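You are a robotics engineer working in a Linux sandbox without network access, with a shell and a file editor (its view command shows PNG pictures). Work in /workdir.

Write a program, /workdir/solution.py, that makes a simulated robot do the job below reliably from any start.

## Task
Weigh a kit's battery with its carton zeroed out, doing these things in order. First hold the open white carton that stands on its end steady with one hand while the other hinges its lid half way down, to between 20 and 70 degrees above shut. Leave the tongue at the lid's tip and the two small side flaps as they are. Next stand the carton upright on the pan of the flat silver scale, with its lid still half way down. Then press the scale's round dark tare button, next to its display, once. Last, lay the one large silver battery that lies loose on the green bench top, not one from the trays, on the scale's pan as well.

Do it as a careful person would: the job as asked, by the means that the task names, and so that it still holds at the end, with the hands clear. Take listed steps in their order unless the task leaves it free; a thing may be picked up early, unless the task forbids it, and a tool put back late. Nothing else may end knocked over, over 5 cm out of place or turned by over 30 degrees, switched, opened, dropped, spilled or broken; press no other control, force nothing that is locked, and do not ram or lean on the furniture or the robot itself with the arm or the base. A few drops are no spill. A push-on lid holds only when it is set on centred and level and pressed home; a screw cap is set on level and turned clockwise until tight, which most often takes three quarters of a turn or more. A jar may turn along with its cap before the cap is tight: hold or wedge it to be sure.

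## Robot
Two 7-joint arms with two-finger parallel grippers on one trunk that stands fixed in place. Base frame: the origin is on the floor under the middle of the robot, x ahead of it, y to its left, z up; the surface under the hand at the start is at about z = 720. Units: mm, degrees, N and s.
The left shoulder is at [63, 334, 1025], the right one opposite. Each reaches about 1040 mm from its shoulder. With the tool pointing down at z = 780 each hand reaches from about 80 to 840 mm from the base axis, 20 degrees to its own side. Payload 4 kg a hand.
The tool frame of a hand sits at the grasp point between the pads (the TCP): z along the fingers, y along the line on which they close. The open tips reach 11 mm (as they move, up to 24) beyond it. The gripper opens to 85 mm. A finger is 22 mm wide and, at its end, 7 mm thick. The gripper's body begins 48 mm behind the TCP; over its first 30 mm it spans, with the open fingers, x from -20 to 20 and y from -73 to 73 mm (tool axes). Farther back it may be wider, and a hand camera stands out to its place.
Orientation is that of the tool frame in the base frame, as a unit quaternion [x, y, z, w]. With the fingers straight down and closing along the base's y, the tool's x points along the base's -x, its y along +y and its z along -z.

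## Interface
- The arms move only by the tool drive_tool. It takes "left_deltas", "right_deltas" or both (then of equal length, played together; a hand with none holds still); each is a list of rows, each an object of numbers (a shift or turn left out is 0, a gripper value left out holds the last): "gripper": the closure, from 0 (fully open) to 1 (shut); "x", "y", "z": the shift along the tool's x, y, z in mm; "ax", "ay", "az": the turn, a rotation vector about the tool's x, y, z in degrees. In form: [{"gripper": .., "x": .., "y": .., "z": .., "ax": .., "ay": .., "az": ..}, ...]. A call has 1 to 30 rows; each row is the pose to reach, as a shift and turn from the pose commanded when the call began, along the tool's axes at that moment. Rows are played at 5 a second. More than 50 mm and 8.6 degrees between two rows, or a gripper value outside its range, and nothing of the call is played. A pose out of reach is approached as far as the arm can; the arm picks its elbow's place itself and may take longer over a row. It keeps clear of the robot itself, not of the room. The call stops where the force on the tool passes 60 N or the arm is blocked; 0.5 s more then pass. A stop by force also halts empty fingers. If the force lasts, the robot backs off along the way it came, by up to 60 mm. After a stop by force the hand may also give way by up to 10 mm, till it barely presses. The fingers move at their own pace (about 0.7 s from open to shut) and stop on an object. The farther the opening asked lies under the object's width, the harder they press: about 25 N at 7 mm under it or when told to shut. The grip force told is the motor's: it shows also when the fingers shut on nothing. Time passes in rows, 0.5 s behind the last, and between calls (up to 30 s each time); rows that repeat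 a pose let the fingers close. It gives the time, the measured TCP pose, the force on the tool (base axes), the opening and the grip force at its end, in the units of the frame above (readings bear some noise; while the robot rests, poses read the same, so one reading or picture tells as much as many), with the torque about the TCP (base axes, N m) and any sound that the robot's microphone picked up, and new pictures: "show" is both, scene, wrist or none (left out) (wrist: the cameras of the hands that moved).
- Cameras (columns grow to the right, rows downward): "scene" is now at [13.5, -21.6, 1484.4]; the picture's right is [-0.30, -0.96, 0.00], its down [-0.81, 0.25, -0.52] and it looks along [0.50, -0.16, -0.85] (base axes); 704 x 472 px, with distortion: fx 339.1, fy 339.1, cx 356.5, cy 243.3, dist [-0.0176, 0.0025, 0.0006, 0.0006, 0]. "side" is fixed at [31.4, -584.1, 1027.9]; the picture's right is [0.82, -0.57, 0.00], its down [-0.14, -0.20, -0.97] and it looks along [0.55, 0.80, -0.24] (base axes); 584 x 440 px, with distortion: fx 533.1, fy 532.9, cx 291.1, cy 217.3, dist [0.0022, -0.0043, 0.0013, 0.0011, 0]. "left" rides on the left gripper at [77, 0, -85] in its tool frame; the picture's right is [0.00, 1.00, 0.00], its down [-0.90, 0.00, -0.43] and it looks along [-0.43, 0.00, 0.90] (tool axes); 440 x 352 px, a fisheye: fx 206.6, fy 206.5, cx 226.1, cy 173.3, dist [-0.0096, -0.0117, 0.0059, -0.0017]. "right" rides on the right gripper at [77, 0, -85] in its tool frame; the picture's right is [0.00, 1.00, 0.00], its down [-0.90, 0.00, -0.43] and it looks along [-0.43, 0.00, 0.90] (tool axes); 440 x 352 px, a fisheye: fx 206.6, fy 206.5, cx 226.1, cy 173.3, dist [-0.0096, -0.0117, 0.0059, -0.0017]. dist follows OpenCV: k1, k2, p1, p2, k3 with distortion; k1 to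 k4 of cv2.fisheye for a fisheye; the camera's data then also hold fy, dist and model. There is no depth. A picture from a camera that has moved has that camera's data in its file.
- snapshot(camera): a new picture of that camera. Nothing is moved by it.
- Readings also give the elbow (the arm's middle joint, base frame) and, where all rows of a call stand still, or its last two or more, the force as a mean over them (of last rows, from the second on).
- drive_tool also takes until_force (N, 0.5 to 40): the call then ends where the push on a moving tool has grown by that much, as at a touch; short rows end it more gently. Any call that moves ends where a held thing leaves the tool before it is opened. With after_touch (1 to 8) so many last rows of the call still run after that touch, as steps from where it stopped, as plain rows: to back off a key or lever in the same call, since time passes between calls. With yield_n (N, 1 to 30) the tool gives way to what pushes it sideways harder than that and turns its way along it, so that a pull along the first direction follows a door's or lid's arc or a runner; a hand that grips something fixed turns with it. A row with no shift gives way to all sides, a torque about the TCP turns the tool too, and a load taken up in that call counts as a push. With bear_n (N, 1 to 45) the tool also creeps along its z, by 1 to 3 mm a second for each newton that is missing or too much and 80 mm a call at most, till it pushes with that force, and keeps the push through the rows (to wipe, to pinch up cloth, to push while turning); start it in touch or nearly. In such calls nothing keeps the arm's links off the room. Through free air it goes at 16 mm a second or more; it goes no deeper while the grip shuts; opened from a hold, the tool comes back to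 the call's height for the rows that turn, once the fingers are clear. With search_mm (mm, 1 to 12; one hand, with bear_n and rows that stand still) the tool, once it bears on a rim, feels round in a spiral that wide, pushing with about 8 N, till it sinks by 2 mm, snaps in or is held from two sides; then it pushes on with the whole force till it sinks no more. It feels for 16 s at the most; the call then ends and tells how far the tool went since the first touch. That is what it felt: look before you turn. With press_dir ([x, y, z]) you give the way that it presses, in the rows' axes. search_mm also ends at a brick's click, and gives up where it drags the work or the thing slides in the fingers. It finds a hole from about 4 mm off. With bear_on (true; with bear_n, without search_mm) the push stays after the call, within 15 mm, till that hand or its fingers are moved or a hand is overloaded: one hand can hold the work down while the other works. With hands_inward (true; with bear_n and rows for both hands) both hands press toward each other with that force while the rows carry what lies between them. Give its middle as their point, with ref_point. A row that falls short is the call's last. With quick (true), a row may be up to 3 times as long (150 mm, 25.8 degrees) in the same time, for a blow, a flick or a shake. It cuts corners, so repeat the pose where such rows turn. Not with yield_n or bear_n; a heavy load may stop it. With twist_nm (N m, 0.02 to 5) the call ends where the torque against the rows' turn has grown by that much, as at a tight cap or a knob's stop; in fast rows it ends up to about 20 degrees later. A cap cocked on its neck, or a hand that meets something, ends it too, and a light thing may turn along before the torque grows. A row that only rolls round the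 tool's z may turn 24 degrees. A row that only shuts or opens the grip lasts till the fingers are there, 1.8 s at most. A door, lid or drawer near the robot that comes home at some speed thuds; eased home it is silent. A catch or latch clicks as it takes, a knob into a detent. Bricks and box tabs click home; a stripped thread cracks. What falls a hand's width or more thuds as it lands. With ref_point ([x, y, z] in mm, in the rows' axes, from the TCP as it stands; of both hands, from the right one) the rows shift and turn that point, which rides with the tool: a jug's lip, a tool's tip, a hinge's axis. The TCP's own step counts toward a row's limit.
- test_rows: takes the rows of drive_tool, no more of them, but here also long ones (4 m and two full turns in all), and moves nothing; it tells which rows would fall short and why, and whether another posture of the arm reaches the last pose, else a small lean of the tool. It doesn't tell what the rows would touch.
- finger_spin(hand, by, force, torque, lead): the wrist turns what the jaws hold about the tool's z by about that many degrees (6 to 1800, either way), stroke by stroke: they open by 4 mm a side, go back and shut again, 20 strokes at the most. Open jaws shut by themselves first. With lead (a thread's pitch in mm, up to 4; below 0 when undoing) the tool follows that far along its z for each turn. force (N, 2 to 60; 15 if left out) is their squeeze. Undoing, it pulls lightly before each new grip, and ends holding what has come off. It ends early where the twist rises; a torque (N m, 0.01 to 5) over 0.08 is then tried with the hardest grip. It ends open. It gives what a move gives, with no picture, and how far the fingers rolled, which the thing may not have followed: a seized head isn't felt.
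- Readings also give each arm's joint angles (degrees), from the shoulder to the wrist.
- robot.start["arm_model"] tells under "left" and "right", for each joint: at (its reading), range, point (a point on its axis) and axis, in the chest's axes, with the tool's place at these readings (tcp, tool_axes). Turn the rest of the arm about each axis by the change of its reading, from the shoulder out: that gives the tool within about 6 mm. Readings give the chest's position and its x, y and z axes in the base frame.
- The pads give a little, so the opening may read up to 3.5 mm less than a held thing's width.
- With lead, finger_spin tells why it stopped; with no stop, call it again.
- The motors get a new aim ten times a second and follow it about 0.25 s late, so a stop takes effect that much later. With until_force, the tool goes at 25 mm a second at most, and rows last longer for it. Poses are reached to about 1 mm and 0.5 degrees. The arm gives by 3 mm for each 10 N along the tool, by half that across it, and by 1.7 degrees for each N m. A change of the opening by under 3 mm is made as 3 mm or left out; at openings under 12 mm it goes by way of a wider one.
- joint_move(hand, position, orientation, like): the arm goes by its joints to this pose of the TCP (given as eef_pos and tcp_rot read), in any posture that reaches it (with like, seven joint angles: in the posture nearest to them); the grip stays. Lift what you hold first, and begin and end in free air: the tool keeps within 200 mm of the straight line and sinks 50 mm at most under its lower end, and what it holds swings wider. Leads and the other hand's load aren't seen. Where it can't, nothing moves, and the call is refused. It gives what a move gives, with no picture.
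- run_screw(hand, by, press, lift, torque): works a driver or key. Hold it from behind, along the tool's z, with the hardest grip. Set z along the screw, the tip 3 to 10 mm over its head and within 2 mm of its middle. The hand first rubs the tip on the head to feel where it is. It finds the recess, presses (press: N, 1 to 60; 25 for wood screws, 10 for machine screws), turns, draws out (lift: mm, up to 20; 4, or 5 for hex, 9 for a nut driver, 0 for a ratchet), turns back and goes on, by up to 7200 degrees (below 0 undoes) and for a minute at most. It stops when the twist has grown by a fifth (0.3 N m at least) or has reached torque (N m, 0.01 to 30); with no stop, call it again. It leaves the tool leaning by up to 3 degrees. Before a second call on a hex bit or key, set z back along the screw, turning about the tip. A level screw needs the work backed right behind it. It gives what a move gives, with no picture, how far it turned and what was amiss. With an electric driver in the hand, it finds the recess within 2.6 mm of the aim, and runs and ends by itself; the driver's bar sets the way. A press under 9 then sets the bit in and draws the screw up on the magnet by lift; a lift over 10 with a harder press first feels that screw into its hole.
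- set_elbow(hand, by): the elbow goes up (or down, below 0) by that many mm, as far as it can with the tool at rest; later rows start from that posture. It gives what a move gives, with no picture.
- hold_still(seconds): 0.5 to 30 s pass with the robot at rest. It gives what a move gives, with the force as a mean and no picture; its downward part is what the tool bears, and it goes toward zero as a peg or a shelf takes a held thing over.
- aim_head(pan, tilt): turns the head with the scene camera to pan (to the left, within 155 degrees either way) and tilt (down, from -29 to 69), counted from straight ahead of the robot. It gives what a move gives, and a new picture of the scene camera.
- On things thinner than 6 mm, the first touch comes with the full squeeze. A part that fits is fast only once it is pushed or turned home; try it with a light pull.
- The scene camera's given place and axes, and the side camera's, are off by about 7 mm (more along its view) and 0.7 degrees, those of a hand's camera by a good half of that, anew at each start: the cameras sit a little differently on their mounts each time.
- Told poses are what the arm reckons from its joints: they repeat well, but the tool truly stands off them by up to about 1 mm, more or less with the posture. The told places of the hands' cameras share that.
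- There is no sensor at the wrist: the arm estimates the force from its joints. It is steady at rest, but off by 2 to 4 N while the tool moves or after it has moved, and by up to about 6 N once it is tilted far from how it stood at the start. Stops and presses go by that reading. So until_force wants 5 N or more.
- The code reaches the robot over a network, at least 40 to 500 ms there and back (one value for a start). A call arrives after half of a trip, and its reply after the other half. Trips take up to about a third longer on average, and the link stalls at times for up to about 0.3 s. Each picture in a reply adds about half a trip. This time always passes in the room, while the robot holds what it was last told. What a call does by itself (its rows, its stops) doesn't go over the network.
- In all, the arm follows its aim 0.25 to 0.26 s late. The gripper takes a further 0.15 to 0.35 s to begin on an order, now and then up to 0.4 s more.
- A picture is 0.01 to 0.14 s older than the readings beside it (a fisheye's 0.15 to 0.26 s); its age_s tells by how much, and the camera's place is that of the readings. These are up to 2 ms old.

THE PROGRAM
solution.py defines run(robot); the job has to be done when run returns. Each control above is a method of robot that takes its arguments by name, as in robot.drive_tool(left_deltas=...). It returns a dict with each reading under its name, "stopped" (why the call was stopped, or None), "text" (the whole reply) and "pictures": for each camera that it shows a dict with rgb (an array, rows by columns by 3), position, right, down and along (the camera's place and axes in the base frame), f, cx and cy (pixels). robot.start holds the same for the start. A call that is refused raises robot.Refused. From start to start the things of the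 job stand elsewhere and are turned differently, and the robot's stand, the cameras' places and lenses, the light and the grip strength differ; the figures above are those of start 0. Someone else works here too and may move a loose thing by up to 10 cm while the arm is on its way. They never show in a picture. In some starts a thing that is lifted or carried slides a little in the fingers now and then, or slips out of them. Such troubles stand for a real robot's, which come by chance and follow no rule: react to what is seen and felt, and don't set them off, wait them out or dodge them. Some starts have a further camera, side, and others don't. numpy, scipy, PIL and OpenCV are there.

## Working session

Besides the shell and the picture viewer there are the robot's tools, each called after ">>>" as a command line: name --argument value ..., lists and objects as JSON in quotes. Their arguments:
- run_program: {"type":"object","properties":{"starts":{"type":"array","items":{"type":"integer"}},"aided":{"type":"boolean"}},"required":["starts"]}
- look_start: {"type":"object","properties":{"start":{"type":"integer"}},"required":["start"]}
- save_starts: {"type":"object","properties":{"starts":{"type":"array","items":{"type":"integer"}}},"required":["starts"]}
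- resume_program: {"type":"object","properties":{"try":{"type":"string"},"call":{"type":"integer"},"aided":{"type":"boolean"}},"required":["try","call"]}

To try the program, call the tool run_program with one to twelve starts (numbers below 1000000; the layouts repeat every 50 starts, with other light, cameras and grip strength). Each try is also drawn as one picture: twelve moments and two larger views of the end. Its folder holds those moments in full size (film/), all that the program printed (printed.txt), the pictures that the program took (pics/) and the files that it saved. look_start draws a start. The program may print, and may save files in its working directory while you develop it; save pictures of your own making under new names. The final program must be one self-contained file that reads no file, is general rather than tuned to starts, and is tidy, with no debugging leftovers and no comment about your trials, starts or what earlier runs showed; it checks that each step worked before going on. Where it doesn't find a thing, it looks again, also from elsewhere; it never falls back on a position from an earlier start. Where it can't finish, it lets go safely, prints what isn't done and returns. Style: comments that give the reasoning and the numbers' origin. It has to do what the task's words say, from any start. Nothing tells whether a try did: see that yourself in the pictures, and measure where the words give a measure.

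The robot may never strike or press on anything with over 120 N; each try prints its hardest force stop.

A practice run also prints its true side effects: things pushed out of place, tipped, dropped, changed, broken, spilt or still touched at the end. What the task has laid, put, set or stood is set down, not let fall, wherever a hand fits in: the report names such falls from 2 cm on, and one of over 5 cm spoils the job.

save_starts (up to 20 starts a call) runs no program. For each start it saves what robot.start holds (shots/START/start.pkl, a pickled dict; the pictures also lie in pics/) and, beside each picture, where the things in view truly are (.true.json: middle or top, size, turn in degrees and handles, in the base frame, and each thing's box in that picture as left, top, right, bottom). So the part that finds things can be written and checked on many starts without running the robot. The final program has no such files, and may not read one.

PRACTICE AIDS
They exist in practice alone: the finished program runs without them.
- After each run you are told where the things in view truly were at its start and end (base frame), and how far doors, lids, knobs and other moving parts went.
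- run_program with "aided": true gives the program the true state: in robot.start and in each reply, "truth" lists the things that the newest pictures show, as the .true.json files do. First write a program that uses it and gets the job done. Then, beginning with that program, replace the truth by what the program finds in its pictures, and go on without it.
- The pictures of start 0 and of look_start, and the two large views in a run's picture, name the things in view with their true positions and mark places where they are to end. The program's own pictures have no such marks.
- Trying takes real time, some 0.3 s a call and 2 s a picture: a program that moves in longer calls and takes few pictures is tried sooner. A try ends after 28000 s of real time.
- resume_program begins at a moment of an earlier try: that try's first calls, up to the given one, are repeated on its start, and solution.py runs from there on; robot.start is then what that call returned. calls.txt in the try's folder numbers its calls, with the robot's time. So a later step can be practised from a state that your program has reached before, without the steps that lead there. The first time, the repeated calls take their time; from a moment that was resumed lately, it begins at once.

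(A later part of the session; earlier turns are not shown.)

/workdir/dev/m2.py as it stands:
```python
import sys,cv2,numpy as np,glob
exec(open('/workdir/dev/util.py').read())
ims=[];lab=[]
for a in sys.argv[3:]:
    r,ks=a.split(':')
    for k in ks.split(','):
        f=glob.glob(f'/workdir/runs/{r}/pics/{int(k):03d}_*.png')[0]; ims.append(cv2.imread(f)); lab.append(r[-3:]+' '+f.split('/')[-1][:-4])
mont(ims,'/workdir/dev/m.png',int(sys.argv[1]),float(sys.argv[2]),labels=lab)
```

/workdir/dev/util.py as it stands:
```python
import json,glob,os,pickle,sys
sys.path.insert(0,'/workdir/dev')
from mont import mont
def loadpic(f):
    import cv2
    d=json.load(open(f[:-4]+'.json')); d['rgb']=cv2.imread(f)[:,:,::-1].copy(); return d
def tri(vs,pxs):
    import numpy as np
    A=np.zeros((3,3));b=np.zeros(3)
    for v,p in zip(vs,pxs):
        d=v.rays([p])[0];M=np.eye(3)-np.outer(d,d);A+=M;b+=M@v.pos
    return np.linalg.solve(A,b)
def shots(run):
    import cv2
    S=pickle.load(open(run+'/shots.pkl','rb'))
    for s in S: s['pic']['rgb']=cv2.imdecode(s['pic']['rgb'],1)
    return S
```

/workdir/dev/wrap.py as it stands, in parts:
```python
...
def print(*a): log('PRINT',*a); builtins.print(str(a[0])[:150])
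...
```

```bash
cd /workdir; python dev/m2.py 4 0.9 027_start206:31,32,47,50,53,57,60,64,67,71,78,81,83,87,90,97,100,103,122,131; python - <<'E'
import json,glob,numpy as np
for f in sorted(glob.glob('/workdir/runs/027_start206/pics/*_right.json'))[:34]:
    d=json.load(open(f)); 
    p=np.array(d['position']); r=np.array(d['right']); dn=np.array(d['down']); al=np.array(d['along'])
    # tool axes
    y=r; z=-0.43*dn+0.90*al; z/=np.linalg.norm(z); x=np.cross(y,z)
    tcp=p-77*x+85*z
    print(f.split('/')[-1], tcp.round(1), z.round(2))
E
```

```text
000_right.json [ 484.  -249.6 1063.3] [-0.  0. -1.]
004_right.json [ 483.9 -249.8 1063.3] [ 0.  0. -1.]
011_right.json [ 401.8 -230.   999.6] [ 0.    0.37 -0.93]
018_right.json [337.4 -12.2 974.3] [ 0.48 -0.12 -0.87]
021_right.json [330.7  -9.8 811.9] [ 0.81 -0.19 -0.56]
025_right.json [356.5 -16.  792.8] [ 0.8  -0.2  -0.56]
028_right.json [390.2 -24.5 770.2] [ 0.8  -0.2  -0.56]
031_right.json [389.8 -24.1 770.2] [ 0.8  -0.19 -0.56]
032_right.json [389.8 -24.1 770.2] [ 0.8  -0.19 -0.56]
047_right.json [389.7 -24.2 770.2] [ 0.8  -0.19 -0.56]
050_right.json [389.7 -24.3 770.2] [ 0.8  -0.19 -0.56]
053_right.json [389.5 -24.3 798.4] [ 0.8  -0.19 -0.56]
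057_right.json [393.4  12.6 798.3] [ 0.81 -0.18 -0.56]
060_right.json [397.2  50.6 797.9] [ 0.81 -0.15 -0.56]
064_right.json [400.9  87.5 798.9] [ 0.82 -0.13 -0.56]
067_right.json [405.4 124.2 798.1] [ 0.82 -0.12 -0.56]
071_right.json [408.2 161.8 797.6] [ 0.82 -0.1  -0.56]
078_right.json [407.8 162.3 797.5] [ 0.83 -0.1  -0.55]
081_right.json [410.6 162.9 769.9] [ 0.83 -0.09 -0.56]
083_right.json [410.6 163.1 770.1] [ 0.83 -0.09 -0.56]
087_right.json [410.8 162.8 797.8] [ 0.83 -0.09 -0.56]
090_right.json [424.8 184.  798.2] [ 0.83  0.03 -0.56]
097_right.json [436.1 185.3 801.7] [ 0.74  0.02 -0.67]
100_right.json [421.  193.5 787.5] [ 0.82  0.05 -0.57]
103_right.json [423.3 190.1 786.7] [ 0.83  0.05 -0.56]
112_right.json [ 402.  -230.2  999.5] [ 0.    0.37 -0.93]
119_right.json [381.7 187.8 974.9] [ 0.5   0.04 -0.87]
122_right.json [374.3 188.  811.2] [ 0.83  0.06 -0.56]
125_right.json [402.  190.8 793.1] [ 0.83  0.05 -0.56]
128_right.json [437.8 193.4 769.8] [ 0.83  0.06 -0.56]
131_right.json [437.4 193.3 769.7] [ 0.83  0.06 -0.55]
132_right.json [437.4 193.3 769.7] [ 0.83  0.06 -0.55]
133_right.json [437.4 193.3 769.7] [ 0.83  0.06 -0.55]
136_right.json [437.5 193.2 798. ] [ 0.83  0.06 -0.55]
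```

View /workdir/dev/m.png

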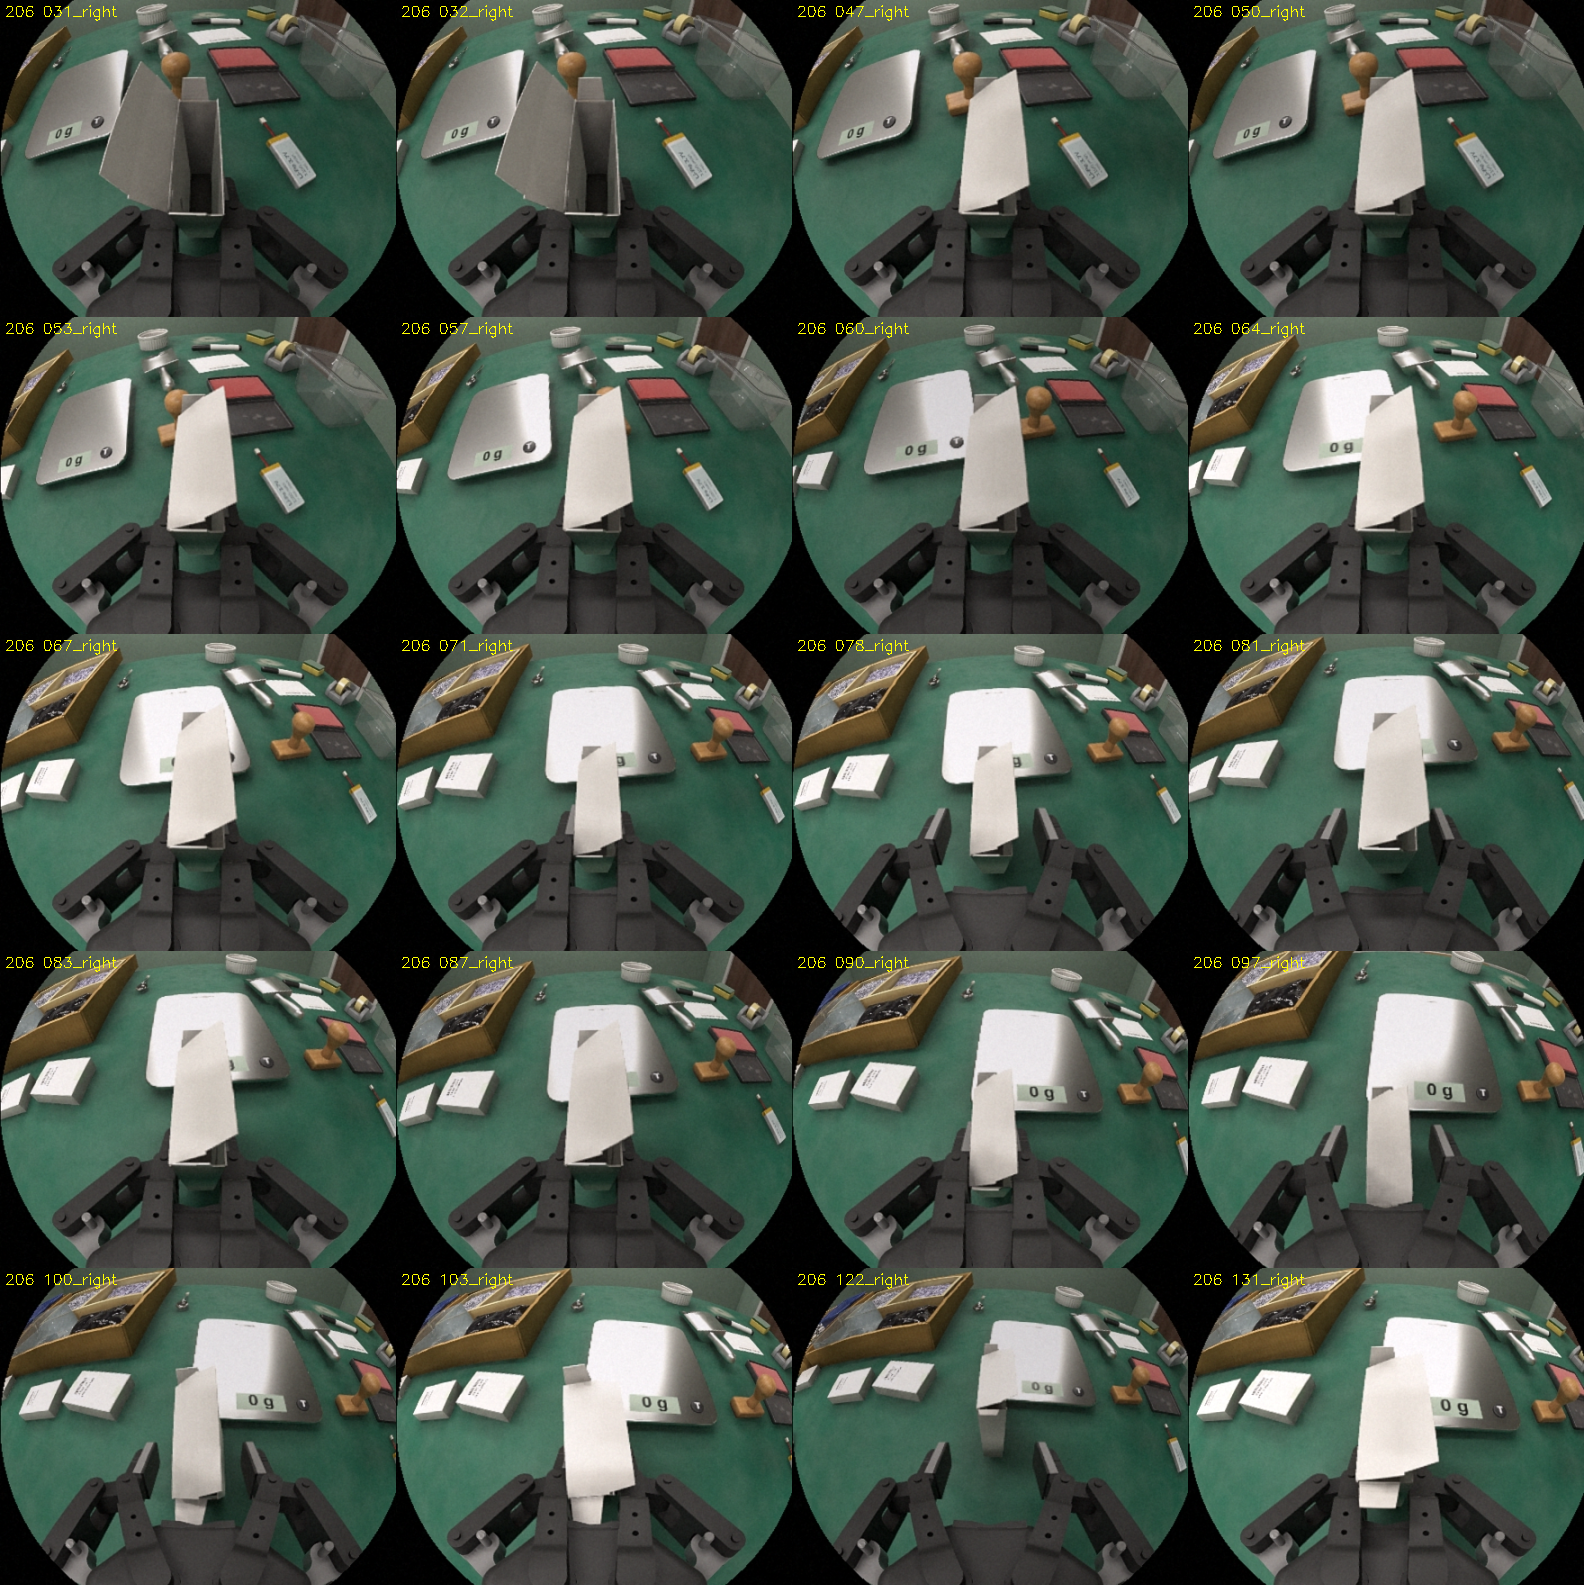

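```bash
cd /workdir; cat mk.sh; ls dev; cat dev/wrap.py 2>/dev/null | head -120; cat dev/surveys.py
```

```text
#!/bin/sh
cd /workdir
cat src/a_head.py src/b_arm.py src/c_view.py src/d_find.py src/e_plan.py src/f_job.py > solution.py
for f in "$@"; do cat dev/$f.py >> solution.py; done
python -c "exec(open('solution.py').read())"
base.py
brief.py
cam.py
cand.py
cand0.pkl
cand1.pkl
e1.py
e2.py
e3.py
e4.py
e5.py
ed.py
f_job_aided.py
feat.py
feat0.pkl
feat1.pkl
feat_show.py
holds0.pkl
holds1.pkl
holdsb0.pkl
holdsb1.pkl
k1.py
kin.py
kin0.py
lids.pkl
lids2.pkl
lint.py
load.py
m.png
m2.png
m2.py
m_a.png
m_b.png
mkslip.py
mont.py
o1.txt
o2.txt
pick.py
plan_test.py
plan_test2.py
prov.py
show.py
slip.py
solution_019.py
solution_021.py
solution_027.py
src_018
src_021
src_027
start_const.py
summ.py
summ2.py
surveys.py
t.py
t10.py
t11.py
t12.py
t13.py
t14.py
t15.py
t2.py
t3.py
t4.py
t5.py
t6.py
t7.py
t8.py
t9.py
t_close.py
track0.pkl
track1.pkl
util.py
wrap.py


# ---- dev instrumentation
import pickle, traceback, builtins
LOG=[]; SHOTS=[]; TRUTH={}; NOW=[0]
def log(*a): LOG.append('%5.0f '%NOW[0]+' '.join(map(str,a)))
def print(*a): log('PRINT',*a); builtins.print(str(a[0])[:150])
Pose.tilt=property(lambda self: math.degrees(math.acos(min(1.0, self.R[2, 2]))))
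def _f(p): return '(%.0f %.0f %.0f y%.0f t%.0f)'%(*p.p,p.yaw,p.tilt) if p is not None else 'None'
def _t(w='CBSL'):
    o=[]
    for k,n in (('bar-marked carton','C'),('large battery','B'),('packing scale','S')):
        if k in TRUTH and n in w:
            t=TRUTH[k]; c=np.array(t['centre'],float)
            if n=='B': c=c-heading(t['yaw'])*16
            o.append('%s(%.0f %.0f %.0f y%.0f t%.0f)'%(n,c[0],c[1],t['foot_top_z'][0],t['yaw']+90*(n=='S'),t['tilt']))
    if 'bar-marked carton lid' in TRUTH and 'L' in w: o.append('lid %.0f'%TRUTH['bar-marked carton lid']['now'])
    return ' '.join(o)
_call=Body.call
def call(self,control,**kw):
    import sys
    try: r=_call(self,control,**kw)
    except Refusal as e: log('REFUSED',e); raise
    NOW[0]=r.get('time_s',NOW[0])
    for t in r.get('truth') or []: TRUTH[t['name']]=t
    if control=='test_rows' and 'every row is in reach' not in r['text']: log('SHORT',r['text'][:200])
    if r.get('stopped') or r.get('heard'): log('   stop',str(r.get('stopped'))[:75],r.get('heard'),*[(h,np.round(r[h+'_eef_pos'][2],1),np.round(r[h+'_ft_force'][2])) for h in HANDS if h+'_deltas' in kw])
    if control in('drive_tool','joint_move'):
        for h in HANDS:
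            tr=true_room(placed(hand_balls(self.opening(h)),self.pose(h))); CLOSE[0]=min(CLOSE[0],(*tr,h,round(NOW[0])))
    if control=='snapshot':
        q=dict(r['pictures'][kw['camera']]); q['rgb']=cv2.imencode('.png',np.asarray(q['rgb']))[1]
        fr=sys._getframe(2)
        SHOTS.append(dict(tag=fr.f_code.co_name,cam=kw['camera'],pic=q,truth=dict(TRUTH),mount={h:m.copy() for h,m in self.mount.items()},t=NOW[0],state={k:v for k,v in self.state.items() if k not in('pictures','truth','text','arm_model')}))
    return r
Body.call=call
def _wrap(name,show):
    f=globals()[name]
    def g(*a,**k):
        r=f(*a,**k); log(name,show(r,*a)); return r
    globals()[name]=g
_wrap('mount_error',lambda r,*a:r.round(1))
for _n,_w in(('find_scale','S'),('find_carton','C'),('find_cell','B')): _wrap(_n,lambda r,*a,w=_w:f'#{len(SHOTS)-1} '+_f(r)+' '+_t(w))
_hs=Load.has_slid
def hs(self,scale):
    ex=self.pose(); r=_hs(self,scale); log('slid' if r else 'held',f'#{len(SHOTS)-1}',_f(self.pose()),'%.2f'%self.score,('exp '+_f(ex)) if r else '',_t('B' if self.shape is CELL else 'CS')); return r
Load.has_slid=hs
_li=Load.__init__
def li(self,*a):
    _li(self,*a); log('load',f'#{len(SHOTS)-1}',_f(self.pose()),'%.2f'%self.score,'off',self.truly.p.round(1),'%.1f'%self.truly.yaw,_t('B' if self.shape is CELL else 'C'))
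Load.__init__=li
_hr=has_room
def has_room(cell,flip,scale,field):
    r=_hr(cell,flip,scale,field); b=placed(hand_balls(CELL_OPENING),cell_grasp(cell,flip)); log('room',flip,r,round(float(Clutter.room(field,b).min())),true_room(b)); return r
OBST=('rubber stamp','clear kit tub','kit tub lid','sealed kit carton','ink pad','parts scoop','tape dispenser')
def true_room(balls):
    best=(999,'')
    for t in TRUTH.values():
        if t.get('size') and len(t['size'])==3 and 'centre' in t and not any(w in t['name'] for w in('bar-marked','large battery','packing scale','lot card')):
            P=spot(t['centre'],t.get('yaw') or 0); d=(np.linalg.norm(np.maximum(np.abs(P.local(balls[...,:3]))-np.array(t['size'])/2,0),axis=-1)-balls[...,3]).min()
            best=min(best,(round(float(d)),t['name']))
    return best
CLOSE=[(999,)]
_wrap('display_picture',lambda r,*a:DISP.append(r) or (round(float(np.mean(np.abs(DISP[-1]-DISP[-2])>0.3)),3) if len(DISP)%2==0 else ''))
DISP=[]
_wrap('plan_pinch',lambda r,*a:[(round(p[0]),p[1],p[2].side,round(p[3].cost)) for p in r])
_wrap('lid_angle',lambda r,*a:f'#{len(SHOTS)-1} {r} '+_t('L'))
_wrap('plan_holds',lambda r,*a:[(round(p[0]),*p[1],round(p[2].cost)) for p in r[:3]])
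_wrap('plan_stand',lambda r,*a:' '.join(map(_f,r)))
_wrap('plan_press',lambda r,*a:[(round(p[0]),p[1],p[2]) for p in r[:2]])
_wrap('plan_cell',lambda r,*a:[(round(p[0]),p[1],p[2],round(p[4].cost)) for p in r]+list(map(_f,r[0][3] if r else [])))
_st=Job.still_there
def st(self,name,shape,pose,view):
    f=fit(shape,pose,[view],4.0); log('still',f'#{len(SHOTS)-1}',name[4:],_f(f.pose),'%.2f was'%match(shape,f.pose,[view]).score,_f(pose),_t(name[4].upper())); return _st(self,name,shape,pose,view)
Job.still_there=st
for _n in('regrip_carton','draw_cell_out','sweep_rim','let_go','set_down'):
    def _mk(n,f):
        def g(self,*a):
            log('>',n,*map(_f,a)); r=f(self,*a); log('<',n); return r
        return g
    setattr(Job,_n,_mk(_n,getattr(Job,_n)))
_run=run
def run(robot):
    try: _run(robot)
    finally:
        log('END',_t(),'closest',CLOSE[0]); pickle.dump(SHOTS,open('shots.pkl','wb')); open('log.txt','w').write('\n'.join(LOG)+'\n')
# all look_round triples of past runs, rebuilt from their pictures
exec(open('/workdir/dev/load.py').read())
CAM_R=np.array([[0,1,0],[-0.9,0,-0.43],[-0.43,0,0.9]]); CAM_R=unit(CAM_R); CAM_P=np.array([77.,0,-85])
def tool_of(p):
    A=np.array([p['right'],p['down'],p['along']]); U,_,W=np.linalg.svd(A.T@CAM_R); R=U@W
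    return Pose(np.array(p['position'])-R@CAM_P,R)
def true_scale(n):
    for f in glob.glob(f'/workdir/shots/{n%50}/pics/*.true.json'):
        T=json.load(open(f)); T=T['things'] if isinstance(T,dict) and 'things' in T else T
        for t in T:
            if t['name']=='packing scale pan':
                yaw=t['yaw']+90; return spot(np.array(t['top'])-heading(yaw)*18-UP*18,yaw)
def triples(run):
    F=sorted(glob.glob(run+'/pics/*.png')); out=[]
    for a,b,c in zip(F,F[1:],F[2:]):
        if (a[-8:],b[-9:],c[-9:])==('left.png','right.png','scene.png') and '/000_' not in a:
            pl=tool_of(json.load(open(a[:-4]+'.json'))); pr=tool_of(json.load(open(b[:-4]+'.json')))
            k=[i for i,L in enumerate(LOOKOUTS) if np.linalg.norm(L['left'].p-pl.p)<20 and np.linalg.norm(L['right'].p-pr.p)<20]
            if k: out.append((a,b,c))
    return out
_mm={}
def views_of(tr,head=True):
    run=tr[0].split('/pics/')[0]; n=int(run.split('start')[1]); b=body_of(n)
    P=[loadpic(f) for f in tr]; balls=[]
    for h,p in zip(HANDS,P):
        po=tool_of(p); r=plan_route(b.arms[h],[po],b.angles(h),MAST,85)
        balls.append(b.arms[h].balls(r.trail[0],po,85))
    balls=np.vstack(balls); V=[View(p,balls) for p in P]
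    for h,p,v in zip(HANDS,P,V):
        if (run,h) not in _mm:
            q=loadpic(run+f'/pics/000_{h}.png'); _mm[run,h]=mount_error(View(q,np.zeros((0,4))),tool_of(q))
        v.place+=tool_of(p).R@_mm[run,h]
    if head: V[2].place+=head_error(V[2],V[:2])
    return V
```

```bash
cd /workdir; cat src/b_arm.py
```

```text
# --------------------------------------------------------------------------- the arms

def hand_balls(opening):
    """Balls (x, y, z, radius in the tool frame) that cover the gripper, camera and wrist.

    The sizes are those of the robot's description, and farther back those that its pictures show.
    """
    half = opening / 2
    balls = [(0, 0, -70, 26), (-5, 0, -105, 43), (0, 0, -140, 44), (85, 0, -100, 26)]
    balls += [(0, 0, z, 47) for z in (-185, -230, -270, -310)]
    for side in (1, -1):
        balls += [(0, side * (half + 5), 11, 12), (0, side * (half + 7), -10, 14),
                  (0, side * (half + 16), -35, 18), (0, side * (46 + half / 6), -62, 20),
                  (55, side * 28, -158, 22)]
    return np.array(balls, float)


def placed(balls, pose):
    return np.column_stack([balls[:, :3] @ pose.R.T + pose.p, balls[:, 3]])


def rod(a, b, radius, count):
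    """Balls along the line from a to b; a and b may be stacks of points."""
    shares = np.linspace(0, 1, count)[:, None]
    centres = np.asarray(a)[..., None, :] * (1 - shares) + np.asarray(b)[..., None, :] * shares
    return np.concatenate([centres, np.full(centres.shape[:-1] + (1,), radius)], axis=-1)


def gap(a, b):
    """The least distance between two sets of balls; a may be a stack of sets."""
    apart = np.linalg.norm(a[..., :, None, :3] - b[:, :3], axis=-1)
    return (apart - a[..., :, None, 3] - b[:, 3]).min(axis=(-1, -2))


# The post that carries the head, as the hand cameras show it.
MAST = rod([-35.0, 0.0, BENCH_Z], [-35.0, 0.0, 1500.0], 40.0, 16)


class Arm:
    """An arm as a ball shoulder, a hinge elbow and a ball wrist.

    The real joints are offset by some 6 mm, which changes the angles by 2 to 3 degrees:
    good enough to choose postures that stay well inside the joints' ranges.
    """

    def __init__(self, start, hand):
        model = start["arm_model"][hand]
        turn, shift, points, axes = np.eye(3), np.zeros(3), [], []
        for angle, point, axis in zip(model["at"], model["point"], model["axis"]):
            # Turn every joint back to zero, where the arm stands straight up.
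            points.append(turn @ point + shift)
            axes.append(turn @ unit(axis))
            back = Rotation.from_rotvec(-angle * unit(axis), degrees=True).as_matrix()
            shift = turn @ (point - back @ point) + shift
            turn = turn @ back
        self.signs = np.round(np.sum(axes, axis=1))
        self.ranges = np.array(model["range"], float)
        self.shoulder = points[1] + start["chest position"]
        self.upper = points[3][2] - points[1][2]
        self.fore = points[5][2] - points[3][2]
        self.hand = (turn @ model["tcp"] + shift)[2] - points[5][2]
        self.tool_at_zero = np.round(turn @ np.array(model["tool_axes"]).T)

    def postures(self, pose):
        """All sets of joint angles for a pose, with the elbow swung round in 4 degree steps."""
        wrist = pose.p - pose.R[:, 2] * self.hand
        span = np.linalg.norm(wrist - self.shoulder)
        if not self.upper - self.fore + 20 < span < self.upper + self.fore - 10:
            return np.zeros((0, 7))
        line = (wrist - self.shoulder) / span
        along = (span ** 2 + self.upper ** 2 - self.fore ** 2) / (2 * span)
        high = unit(UP - line * line[2] + 1e-6)
        swing = np.arange(0, 360, 4)[:, None]
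        out = cos(swing) * high + sin(swing) * np.cross(line, high)
        elbow = self.shoulder + along * line + math.sqrt(self.upper ** 2 - along ** 2) * out
        upper, fore = unit(elbow - self.shoulder), unit(wrist - elbow)
        hinge = unit(np.cross(upper, fore))
        at_shoulder = np.stack([np.cross(hinge, upper), hinge, upper], axis=2)
        at_wrist = np.stack([np.cross(hinge, fore), hinge, fore], axis=1) @ pose.R @ self.tool_at_zero.T
        bend = np.arccos(np.sum(upper * fore, axis=1))[:, None]

        def ball_joint(m, s):
            return np.column_stack([np.arctan2(s * m[:, 1, 2], s * m[:, 0, 2]),
                                    s * np.arccos(np.clip(m[:, 2, 2], -1, 1)),
                                    np.arctan2(s * m[:, 2, 1], -s * m[:, 2, 0])])

        return self.signs * np.degrees(np.vstack([
            np.hstack([ball_joint(at_shoulder, i), bend, ball_joint(at_wrist, j)])
            for i in (1, -1) for j in (1, -1)]))

    def chain(self, angles):
        """Elbow, wrist and TCP for each row of joint angles."""
        angles = np.atleast_2d(angles) * self.signs
        upper = Rotation.from_euler("ZYZ", angles[:, :3], degrees=True)
        fore = upper * Rotation.from_euler("YZ", angles[:, 3:5], degrees=True)
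        hand = fore * Rotation.from_euler("YZ", angles[:, 5:], degrees=True)
        elbow = self.shoulder + upper.apply(UP * self.upper)
        wrist = elbow + fore.apply(UP * self.fore)
        return elbow, wrist, wrist + hand.apply(UP * self.hand)

    def link_balls(self, angles):
        """Balls over the upper arm and forearm, which are about 100 thick; the seventh is the elbow."""
        elbow, wrist, _ = self.chain(angles)
        shoulder = np.broadcast_to(self.shoulder, elbow.shape)
        return np.concatenate([rod(shoulder, elbow, 52.0, 7), rod(elbow, wrist, 50.0, 6)], axis=1)

    def balls(self, angles, pose, opening):
        foot = np.array([*self.shoulder[:2], BENCH_Z])
        return np.vstack([rod(foot, self.shoulder, 52.0, 6), self.link_balls(angles)[0],
                          placed(hand_balls(opening), pose)])

    def margin(self, angles):
        """How many degrees the tightest joint is from the end of its range."""
        return np.minimum(angles - self.ranges[:, 0], self.ranges[:, 1] - angles).min(axis=-1)

    def follow(self, angles, poses):
        """Joint angles (pose, posture, joint) along a way, moving as little as the robot does."""
        trail = []
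        for pose in poses:
            options = self.postures(pose)
            if len(options) == 0:
                return None
            change = wrap(options[None] - angles[:, None])
            nearest = (change ** 2).sum(axis=2).argmin(axis=1)
            angles = angles + change[np.arange(len(angles)), nearest]
            trail.append(angles)
        return np.array(trail)


def shortfall(have, want, none):
    """A cost that is 0 while there is as much as wanted and grows to 100 where it is used up."""
    return 100.0 * np.maximum(0.0, (want - have) / (want - none)) ** 2


class Route(NamedTuple):
    """A planned way: its cost (100 and more is not fit to run) and its joint angles."""
    cost: float
    poses: list
    trail: np.ndarray


NO_ROUTE = Route(math.inf, [], np.zeros((0, 7)))
ARM_FLOOR = BENCH_Z + 125.0      # the tallest things on the bench end below this


def plan_route(arm, poses, now, others, opening, keep_posture=False):
    """The best posture in which to run through the poses, clear of the balls in others."""
    steps = in_steps(poses, 45.0, 12.0)
    if keep_posture:
        starts = np.array([now], float)
    else:
        starts = arm.postures(steps[0])[::2]
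        starts = starts[arm.margin(starts) > 10]
        if len(starts):
            starts = starts[arm.chain(starts)[0][:, 2] > ARM_FLOOR + 70]
    trail = arm.follow(starts, steps) if len(starts) else None
    if trail is None:
        return NO_ROUTE
    others = np.vstack([others, MAST])
    links = arm.link_balls(trail.reshape(-1, 7))
    lowest = (links[..., 2] - links[..., 3]).min(axis=1)
    cost = (shortfall(arm.margin(trail), 35.0, 6.0)
            + shortfall(lowest, ARM_FLOOR + 25, ARM_FLOOR - 15).reshape(trail.shape[:2])
            + shortfall(links[:, 6, 2], ARM_FLOOR + 220, ARM_FLOOR).reshape(trail.shape[:2])
            + shortfall(gap(links, others), 90.0, 15.0).reshape(trail.shape[:2])).max(axis=0)
    # A joint that must race between two steps marks a singular posture.
    if len(trail) > 1:
        cost += shortfall(-np.abs(np.diff(trail, axis=0)).max(axis=(0, 2)), -22.0, -50.0)
    if not keep_posture:
        # The arm gets there by its joints: prefer a short swing that keeps the elbow high.
        swing = now + np.linspace(0, 1, 7)[:, None, None] * (starts - now)
        dip = np.min([p[:, 2] for p in arm.chain(swing.reshape(-1, 7))], axis=0)
        cost += 0.5 * shortfall(dip.reshape(7, -1).min(axis=0), ARM_FLOOR + 90, ARM_FLOOR)
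        cost += 0.03 * np.linalg.norm(starts - now, axis=1)
    hands = np.array([placed(hand_balls(opening), pose) for pose in steps])
    best = int(np.argmin(cost))
    return Route(float(cost[best] + shortfall(gap(hands, others).min(), 25.0, -5.0)), poses, trail[:, best])


# Swings by the joints may sink by 50 mm and the hand hangs 75 mm lower when it rolls:
# from this height on they pass over the carton's lid.
SWING_Z = BENCH_Z + 255.0


def over(arm, pose):
    """The pose lifted to swinging height, and drawn toward the shoulder where the reach runs out."""
    high = pose.at_height(SWING_Z)
    out = high.p - high.R[:, 2] * arm.hand - arm.shoulder
    reach = math.sqrt((arm.upper + arm.fore - 45) ** 2 - out[2] ** 2)
    return high.shifted(-unit(out * (1, 1, 0)) * max(0.0, np.hypot(*out[:2]) - reach))


def way_out(arm, pose, back=70.0):
    """Back along the fingers till they are clear of any of the things, then up."""
    return [pose.backed(back), over(arm, pose.backed(back))]


def lookout(hand, x, y, z):
    """Fingers down but leaning in from the hand's own side, so that its camera sees the middle."""
    inward = -1.0 if hand == "left" else 1.0
    return Pose(np.array([x, y, z], float), tool_axes([0, 0.4 * inward, -1], -heading(0)))


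# Pairs of places from which the hands look at the bench: over all things, and out of the
# head camera's view of the work. The later ones see behind what hides things from the first.
LOOKOUTS = [{"left": lookout("left", x, left, z), "right": lookout("right", x, right, z)}
            for x, left, right, z in ((400, 330, -230, 1000), (540, 280, -170, 1010), (300, 260, -280, 1030))]
# While one hand works alone the other stands out to its side, beyond all that is to be reached.
PARK = {"left": lookout("left", 360, 540, 1030), "right": lookout("right", 360, -520, 1030)}


class Refusal(Trouble):
    """The robot would not do a move, and nothing has moved."""


class Body:
    """The robot's controls, with its newest readings."""

    def __init__(self, robot):
        self.robot = robot
        self.state = robot.start
        self.arms = {hand: Arm(robot.start, hand) for hand in HANDS}
        # How far each camera sits off its told place; for a hand's, in the tool's axes.
        self.mount = {camera: np.zeros(3) for camera in CAMERAS}
        self.parked = {}
        for hand, arm in self.arms.items():
            angles = plan_route(arm, [PARK[hand]], self.angles(hand), MAST, FULL_OPENING).trail[0]
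            self.parked[hand] = arm.balls(angles, PARK[hand], FULL_OPENING)

    def call(self, control, **arguments):
        try:
            reply = getattr(self.robot, control)(**arguments)
        except self.robot.Refused as refusal:
            raise Refusal(f"{control} was refused: {refusal}") from None
        if "left_eef_pos" in reply:
            self.state = reply
        return reply

    def pose(self, hand):
        return Pose(np.array(self.state[hand + "_eef_pos"], float),
                    Rotation.from_quat(self.state[hand + "_tcp_rot"]).as_matrix())

    def angles(self, hand):
        return np.array(self.state[hand + "_joint angles"], float)

    def opening(self, hand):
        return float(self.state[hand + "_opening"])

    def balls(self, hand):
        return self.arms[hand].balls(self.angles(hand), self.pose(hand), self.opening(hand))

    def plan(self, hand, poses, opening, keep_posture=False):
        """A route for a hand, with the other where it is now."""
        return plan_route(self.arms[hand], poses, self.angles(hand), self.balls(other(hand)),
                          opening, keep_posture)

    def plan_alone(self, hand, poses, opening):
        """A route for a hand once the other is parked."""
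        return plan_route(self.arms[hand], poses, self.angles(hand), self.parked[other(hand)], opening)

    def rows(self, hand, steps):
        """Poses as rows for drive_tool, which counts them from where the tool stands."""
        here = self.pose(hand)
        rows = []
        for pose in steps:
            shift = here.R.T @ (pose.p - here.p)
            turn = Rotation.from_matrix(here.R.T @ pose.R).as_rotvec(degrees=True)
            rows.append(dict(zip(("x", "y", "z", "ax", "ay", "az"), map(float, (*shift, *turn)))))
        return rows

    def drive(self, hand, poses, step=35.0, turn=6.0, exact=True, **guards):
        """Move straight through the poses; gives why the robot stopped early, or None.

        A call takes 30 rows of up to 50 mm and 8.6 degrees; steps and counts stay under that.
        """
        steps = in_steps([self.pose(hand), *poses], step, turn)[1:]
        steps.append(steps[-1])              # a repeated row lets the arm settle
        for first in range(0, len(steps), 28):
            rows = {hand + "_deltas": self.rows(hand, steps[first:first + 28])}
            # A row out of reach would be approached off the line, so ask beforehand.
            if exact and "every row is in reach" not in self.call("test_rows", **rows)["text"]:
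                raise Refusal(f"the {hand} hand cannot go that way")
            stopped = self.call("drive_tool", **rows, **guards)["stopped"]
            if stopped:
                return stopped
        return None

    def move(self, hand, poses, step=35.0, turn=6.0, exact=True):
        """Like drive, for ways on which nothing should be met."""
        stopped = self.drive(hand, poses, step, turn, exact)
        if stopped:
            raise Trouble(f"the {hand} hand was stopped: {stopped}")

    def rise(self, hand, back=70.0):
        """Take a low hand up to swinging height, or as near to it as the arm can."""
        if self.pose(hand).p[2] < SWING_Z - 15:
            self.move(hand, way_out(self.arms[hand], self.pose(hand), back), 25.0, exact=False)

    def swing(self, hand, route):
        """Go by the joints to the first pose of a route, in the posture planned for it."""
        if route.cost == math.inf:
            raise Refusal(f"the {hand} arm has no posture for that place")
        first = route.poses[0]
        stopped = self.call("joint_move", hand=hand, position=first.p.tolist(),
                            orientation=Rotation.from_matrix(first.R).as_quat().tolist(),
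                            like=route.trail[0].tolist())["stopped"]
        if stopped:
            raise Trouble(f"the {hand} arm was stopped: {stopped}")

    def enter(self, hand, route):
        """Swing to a route's start; in two halves if the robot finds one swing too wide."""
        try:
            self.swing(hand, route)
        except Refusal:
            if route.cost == math.inf:
                raise
            way = in_steps([self.pose(hand), route.poses[0]], 20.0, 5.0)
            halfway = way[len(way) // 2]
            halfway = halfway.shifted(heading(0) * max(0.0, 430.0 - halfway.p[0]) + UP * 30.0)
            self.swing(hand, self.plan(hand, [halfway], self.opening(hand)))
            self.swing(hand, route)

    def send(self, hand, pose):
        """To a place high over the bench: up first, then straight, if the posture allows it."""
        self.rise(hand)
        here = self.pose(hand)
        if np.linalg.norm(here.p - pose.p) < 5 and turn_between(here, pose) < 3:
            return
        if self.plan(hand, [here, pose], FULL_OPENING, keep_posture=True).cost < 40:
            with suppress(Refusal):
                return self.move(hand, [pose], 45.0, 8.0)
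        with suppress(Refusal):
            return self.enter(hand, self.plan(hand, [pose], FULL_OPENING))
        # Up here it does no harm to fall short: the robot keeps clear of itself.
        self.move(hand, [pose], 45.0, 8.0, exact=False)

    def grip(self, hand, opening):
        """Ask for an opening; gives the one reached."""
        row = {"gripper": float(np.clip(1 - opening / FULL_OPENING, 0, 1))}
        self.call("drive_tool", **{hand + "_deltas": [row, row]})
        return self.opening(hand)

    def look(self, camera, *hiding):
        """A new view; besides the arms, further sets of balls may hide things from it."""
        picture = self.call("snapshot", camera=camera)["pictures"][camera]
        view = View(picture, np.vstack([*(self.balls(hand) for hand in HANDS), *hiding]))
        view.place += self.pose(camera).R @ self.mount[camera] if camera in HANDS else self.mount[camera]
        return view


def other(hand):
    return HANDS[1 - HANDS.index(hand)]
```

```bash
cd /workdir; cat src/c_view.py; sed -n 1,400p src/d_find.py | head -c 9000
```

```text
# --------------------------------------------------------------------------- pictures

class View:
    """A picture with its camera, and for each pixel how unlike the green bench it is."""

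    def __init__(self, picture, robot_balls):
        self.rgb = np.asarray(picture["rgb"], np.float32)
        self.place = np.array(picture["position"], float)
        self.axes = np.array([picture["right"], picture["down"], picture["along"]], float)
        self.focal = np.array([picture["f"], picture.get("fy", picture["f"])])
        self.centre = np.array([picture["cx"], picture["cy"]])
        self.dist = np.array(picture.get("dist", np.zeros(5)), float)
        self.fisheye = picture.get("model") == "fisheye"
        smooth = cv2.GaussianBlur(self.rgb, (0, 0), 0.7)
        self.grey = np.log(smooth.mean(axis=2) + 8)
        # Green over red is the bench's mark: shadows leave it alone, and dividing by the
        # bench's own value takes out most of a colour cast.
        greenness = np.log((smooth[..., 1] + 6) / (smooth[..., 0] + 6))
        bench = greenness > 0.3
        typical = np.median(greenness[bench]) if bench.any() else 0.6
        self.thing = np.clip((0.85 - greenness / typical) / 0.5, 0, 1).astype(np.float32)
        self.yellow = np.log((smooth[..., 0] + 8) / (smooth[..., 2] + 8))
        # A hand camera sits inside the balls that cover it; those hide nothing from it.
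        near = np.linalg.norm(robot_balls[:, :3] - self.place, axis=1) < robot_balls[:, 3] + 15
        self.robot_balls = robot_balls[~near]

    def project(self, points):
        """Pixels for points in space, by OpenCV's two lens models."""
        x, y, z = np.moveaxis((np.asarray(points, float) - self.place) @ self.axes.T, -1, 0)
        k = self.dist
        if self.fisheye:
            r = np.hypot(x, y) + 1e-9
            angle = np.arctan2(r, z)
            a2 = np.minimum(angle ** 2, 2.0)     # the polynomial holds only inside the picture
            gain = angle * (1 + a2 * (k[0] + a2 * (k[1] + a2 * (k[2] + a2 * k[3])))) / r
            return np.stack([x * gain, y * gain], axis=-1) * self.focal + self.centre
        x, y = x / np.maximum(z, 1.0), y / np.maximum(z, 1.0)
        r2 = np.minimum(x * x + y * y, 4.0)
        gain = 1 + r2 * (k[0] + r2 * (k[1] + r2 * k[4]))
        return np.stack([x * gain + 2 * k[2] * x * y + k[3] * (r2 + 2 * x * x),
                         y * gain + 2 * k[3] * x * y + k[2] * (r2 + 2 * y * y)],
                        axis=-1) * self.focal + self.centre

    def sample(self, image, points, outside=0.0):
        """The image's values where points in space show; the points may have any shape."""
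        pixels = self.project(points).astype(np.float32)
        flat = np.pad(pixels.reshape(-1, 2), ((0, -pixels[..., 0].size % 512 + 512), (0, 0)))
        values = cv2.remap(image, flat.reshape(-1, 512, 2), None, cv2.INTER_LINEAR, borderValue=outside)
        return values.ravel()[:pixels[..., 0].size].reshape(pixels.shape[:-1])

    def sees(self, points):
        """Whether each point is inside the picture and not behind the robot."""
        pixels = self.project(points)
        inside = np.all((pixels > 2) & (pixels < np.array(self.grey.shape[::-1]) - 3), axis=-1)
        # The fisheye's round picture ends about 62 degrees off its axis.
        rays = unit(points - self.place)
        inside &= rays @ self.axes[2] > cos(60.0)
        reach = np.linalg.norm(points - self.place, axis=-1, keepdims=True)
        centres = self.robot_balls[:, :3] - self.place
        along = rays @ centres.T
        miss = np.sum(centres ** 2, axis=1) - along ** 2
        return inside & ~np.any((along > 0) & (along < reach) & (miss < self.robot_balls[:, 3] ** 2), axis=-1)


class Clutter:
    """Where something may stand on the bench, as a grid of 10 mm cells.

    A cell is free if any picture shows bench behind it; what is left is an outer bound
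    of the things, so nearness to it is a cost and not a ban.
    """
    CELL = 10.0
    LOW = np.array([100.0, -520.0, BENCH_Z + 5])
    SHAPE = (82, 112, 12)

    def __init__(self, views):
        self.centres = self.LOW + self.CELL * np.moveaxis(np.indices(self.SHAPE), 0, -1)
        taken = np.ones(self.SHAPE, bool)
        for view in views:
            # Widen the things by 3 pixels, about the error of the cameras' places.
            solid = cv2.morphologyEx((view.thing > 0.5).astype(np.uint8), cv2.MORPH_OPEN, np.ones((2, 2)))
            solid = cv2.dilate(solid, np.ones((7, 7))).astype(np.float32)
            taken[taken] = view.sample(solid, self.centres[taken], 1.0) > 0.5
        # Nothing floats in the air, but a tub may widen upward, by one cell in four.
        for z in range(1, self.SHAPE[2]):
            below = taken[..., z - 1]
            taken[..., z] &= below if z % 4 else ndimage.binary_dilation(below, np.ones((3, 3)))
        # The floor before the bench is not green either, and from over the bench it hides up
        # to 50 mm of air. Only its lowest layer is kept: a kerb that loads are not to cross.
        edge = np.argmax(taken[..., 0].mean(axis=1) < 0.7)
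        taken[:edge + 5, :, 1:] = False
        self.taken = ndimage.binary_opening(taken, np.ones((2, 2, 1)))       # slivers are no things

    def without(self, *boxes):
        """The distance field, less what stands in these boxes (pose, half length, half width, height)."""
        taken = self.taken.copy()
        for pose, half_x, half_y, height in boxes:
            x, y, z = np.moveaxis(pose.local(self.centres), -1, 0)
            taller = np.any(taken & (z > height), axis=2, keepdims=True)
            taken &= taller | (np.abs(x) > half_x) | (np.abs(y) > half_y)
        outside, inside = (ndimage.distance_transform_edt(cells) for cells in (~taken, taken))
        return np.where(taken, 0.5 - inside, outside - 0.5) * self.CELL

    @classmethod
    def room(cls, field, balls):
        """How far each ball stays from what the field holds."""
        index = (balls[..., :3] - cls.LOW) / cls.CELL
        inside = np.clip(index, 0, np.array(cls.SHAPE) - 1)
        near = ndimage.map_coordinates(field, inside.reshape(-1, 3).T, order=1).reshape(balls.shape[:-1])
        beyond = cls.CELL * np.linalg.norm(index - inside, axis=-1)
        return np.where(beyond > 0, np.hypot(np.maximum(near, 0), beyond), near) - balls[..., 3]


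# --------------------------------------------------------------------------- outlines

class Probes(NamedTuple):
    """Pairs of points on either side of a shape's visible edges, in the shape's frame."""
    inner: np.ndarray
    outer: np.ndarray
    outline: np.ndarray      # whether the outer point is off the shape
    weight: np.ndarray       # the length of edge that the pair stands for, in pixels


class Shape:
    """A thing as flat convex faces (label, corners); an edge shows where the label changes."""

    def __init__(self, faces, spacing):
        self.faces = [(label, np.array(corners, float)) for label, corners in faces]
        pieces = []
        for _, corners in self.faces:
            for a, b in zip(corners, np.roll(corners, -1, axis=0)):
                count = math.ceil(np.linalg.norm(b - a) / spacing)
                pieces += [(a + (b - a) * (i + 0.5) / count, (b - a) / count) for i in range(count)]
        pieces = np.array(pieces)
        single = np.unique(pieces[:, 0].round(1), axis=0, return_index=True)[1]
        self.middles, self.runs = pieces[single, 0], pieces[single, 1]

    def labels(self, eye, points):
        """The label of the nearest face on the ray from the eye to each point, or -1."""
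        rays = points - eye
        nearest, found = np.full(len(points), np.inf), np.full(len(points), -1)
        for label, corners in self.faces:
            sides = np.roll(corners, -1, axis=0) - corners
            normal = np.cross(sides[0], sides[1])
            depth = (corners[0] - eye) @ normal / (rays @ normal + 1e-9)
            inward = np.cross(normal, sides)
            hit = np.all((eye + rays * depth[:, None]) @ inward.T > np.sum(corners * inward, axis=1), axis=1)
            hit &= (depth > 0) & (depth < nearest)
            nearest[hit], found[hit] = depth[hit], label
        return found

    def probes(self, view, pose, offset):
        """Probes that stand this many mm off each edge that the view should show."""
        eye = pose.local(view.place)
        rays = self.middles - eye
        pixel = np.linalg.norm(rays, axis=1) / view.focal[0]
        # An edge is blurred over 3 to 4 pixels, so nearer probes would tell nothing more.
        step = unit(np.cross(rays, self.runs)) * np.maximum(offset, 1.8 * pixel)[:, None]
        first, second = self.labels(eye, self.middles + step), self.labels(eye, self.middles - step)
        step[first < second] *= -1
        keep = (first != second) & view.sees(pose.world(self.middles))
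        middles, step = self.middles[keep], step[keep]
        # Edges that fall on one another in the picture, as those of a face seen edge on
        # do, share their weight: else such a pose would count one edge several times.
        pixels = view.project(pose.world(middles))
        runs = view.project(pose.world(middles + self.runs[keep])) - pixels
        lengths, along = np.linalg.norm(runs, axis=1) + 0.01, unit(runs)
        beside = along[:, ::-1] * (1, -1)
        apart, ahead = (np.abs(axis @ pixels.T - np.sum(axis * pixels, axis=1)[:, None])
                        for axis in (beside, along))
        overlap = np.clip((lengths[:, None] + lengths) / 2 - ahead, 0, lengths) * (apart < 3)
        return Probes(middles + step, middles - step, np.minimum(first, second)[keep] < 0,
                      lengths ** 2 / overlap.sum(axis=1))


def rectangle(middle, half, z):
    return [(middle[0] + i * half[0], middle[1] + j * half[1], z)
            for i, j in ((-1, -1), (1, -1), (1, 1), (-1, 1))]


def block(outline, height, top, walls):
    """The faces of an outline raised by a height, with these labels for its top and walls."""
    low = np.array(outline, float)
    high = low + UP * height
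    return [(top, high)] + [(walls[i % len(walls)], [low[i - 1], low[i], high[i], high[i - 1]])
                            for i in range(len(low))]


def carton_shape(lid):
    """Body, lid with tongue, and side flaps; x runs along the hinge, which lies on the side of +y."""
    x, y = CARTON_W / 2, CARTON_D / 2
    faces = block(rectangle((0, 0), (x, y), 0), CARTON_H, 0, (1, 2))
    for half, start, end in ((x, 0.0, LID_LENGTH), (x - 2, LID_LENGTH, LID_LENGTH + TONGUE_LENGTH)):
        faces.append((3, [(side * half, y - out * cos(lid), CARTON_H + out * sin(lid))
                          for side, out in ((-1, start), (1, start), (1, end), (-1, end))]))
    flap = ((6 - y, 0), (y - 2, 0), (y - 2, FLAP_LENGTH), (6 - y, FLAP_LENGTH))
    for side in (-1, 1):
        faces.append((4, [(side * (x + out * sin(FLAP_LEAN)), edge, CARTON_H + out * cos(FLAP_LEAN))
                          for edge, out in flap]))
    return Shape(faces, 3.0)


def scale_shape():
    inner = rectangle((0, 0), (SCALE_L / 2 - SCALE_CORNER, SCALE_W / 2 - SCALE_CORNER), 0)
    outline = [corner + SCALE_CORNER * heading(180 + 90 * i + angle)
               for i, corner in enumerate(inner) for angle in (0, 30, 60, 90)]
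    button = [(*BUTTON_AT, SCALE_H + 2) + BUTTON_RADIUS * heading(angle) for angle in range(0, 360, 30)]
    # The lower half of its walls mirrors the bench and does not show.
    return Shape(block(np.array(outline) + UP * SCALE_H / 2, SCALE_H / 2, 0, (0,))
                 + [(1, button), (2, rectangle(DISPLAY_AT, DISPLAY_HALF, SCALE_H + 0.2))], 6.0)


def cell_shape():
    """Body, tape, wire and plug; x points to the plug."""
    tape = rectangle((CELL_L / 2 - CELL_TAPE / 2, 0), (CELL_TAPE / 2, CELL_W / 2), CELL_H + 0.1)
    wire = rectangle((CELL_L / 2 + CELL_LEAD / 2 - 4, 0), (CELL_LEAD / 2 - 4, 2), CELL_H / 2)
    plug = rectangle((CELL_L / 2 + CELL_LEAD - 4, 0), (4, 3.5), CELL_H / 2)
    return Shape(block(rectangle((0, 0), (CELL_L / 2, CELL_W / 2), 0), CELL_H, 0, (0,))
                 + [(1, tape), (2, wire), (3, plug)], 3.0)


SCALE, CELL = scale_shape(), cell_shape()


def agreement(views, probes, places, turns, shading=1.0):
    """How well each of a stack of poses puts the probes astride the pictures' edges, -1 to 1.

    An edge counts where bench lies outside it or, by the share given as shading, where the
    brightness steps; bench inside the shape speaks against the pose.
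    """
    total, weights = 0.0, 20.0       # a few pixels of matching edge prove nothing
    for view, probe in zip(views, probes):
        pairs = np.stack([probe.inner, probe.outer])
        points = pairs @ np.swapaxes(turns, 1, 2)[:, None] + places[:, None, None]
        (thing, beyond), (grey, other_grey) = (np.swapaxes(view.sample(image, points, 1.0), 0, 1)
                                               for image in (view.thing, view.grey))
        # A step of 15 percent, five times the grain, counts half.
        step = np.abs(grey - other_grey)
        edge = np.maximum(probe.outline * (thing - beyond), shading * step / (step + 0.15))
        # Edges within the shape depend on the light, so they have less say.
        weight = probe.weight * np.where(probe.outline, 1.0, 0.4 * shading)
        total, weights = total + (thing * edge - 0.5 * (1 - thing)) @ weight, weights + weight.sum()
    return total / weights + np.zeros(len(places))


class Fit(NamedTuple):
    pose: Pose
    score: float


LEVEL = np.eye(3)[:2]


def fit(shape, start, views, spread, shading=1.0, shifts=LEVEL, axis=UP, pivot=None):
    """The best pose within about twice the spread (mm), by rounds of random tries that close in.

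    The thing may shift along the rows of shifts and turn about the axis through the pivot.
    """
    dice = np.random.default_rng(0)
    radius = np.linalg.norm(shape.middles - shape.middles.mean(axis=0), axis=1).mean()
    pivot = start.p if pivot is None else pivot
    tries = np.vstack([np.zeros(len(shifts) + 1), dice.normal(0, spread, (400, len(shifts) + 1))])
    pose = start
    while True:
        probes = [shape.probes(view, pose, min(6.0, 0.6 * spread)) for view in views]
        turns = Rotation.from_rotvec(np.outer(tries[:, -1] / radius, axis)).as_matrix()
        places = pivot + turns @ (start.p - pivot) + tries[:, :-1] @ shifts
        scores = agreement(views, probes, places, turns @ start.R, shading)
        order = np.argsort(-scores)
        pose = Pose(places[order[0]], turns[order[0]] @ start.R)
        if spread < 0.4:
            return Fit(pose, float(scores[order[0]]))
        # Steps along the differences of good tries follow a ridge that plain noise would miss.
        spread *= 0.7
        good = tries[order[:20]]
        a, b, c = good[dice.integers(0, len(good), (3, 160))]
        tries = np.vstack([good, a + 0.7 * (b - c) + dice.normal(0, 0.4 * spread, a.shape)])


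def match(shape, pose, views):
    """The fit at a pose with its height left free: close by, a camera's last 2 mm of error show."""
    return fit(shape, pose, views, 1.5, shifts=np.eye(3))


def mount_error(view, tool):
    """How far a hand's camera sits off its told place (tool axes), from its own open fingers."""
    # Each pad shows its light narrow side and its dark gripping face; it is 36 l
```

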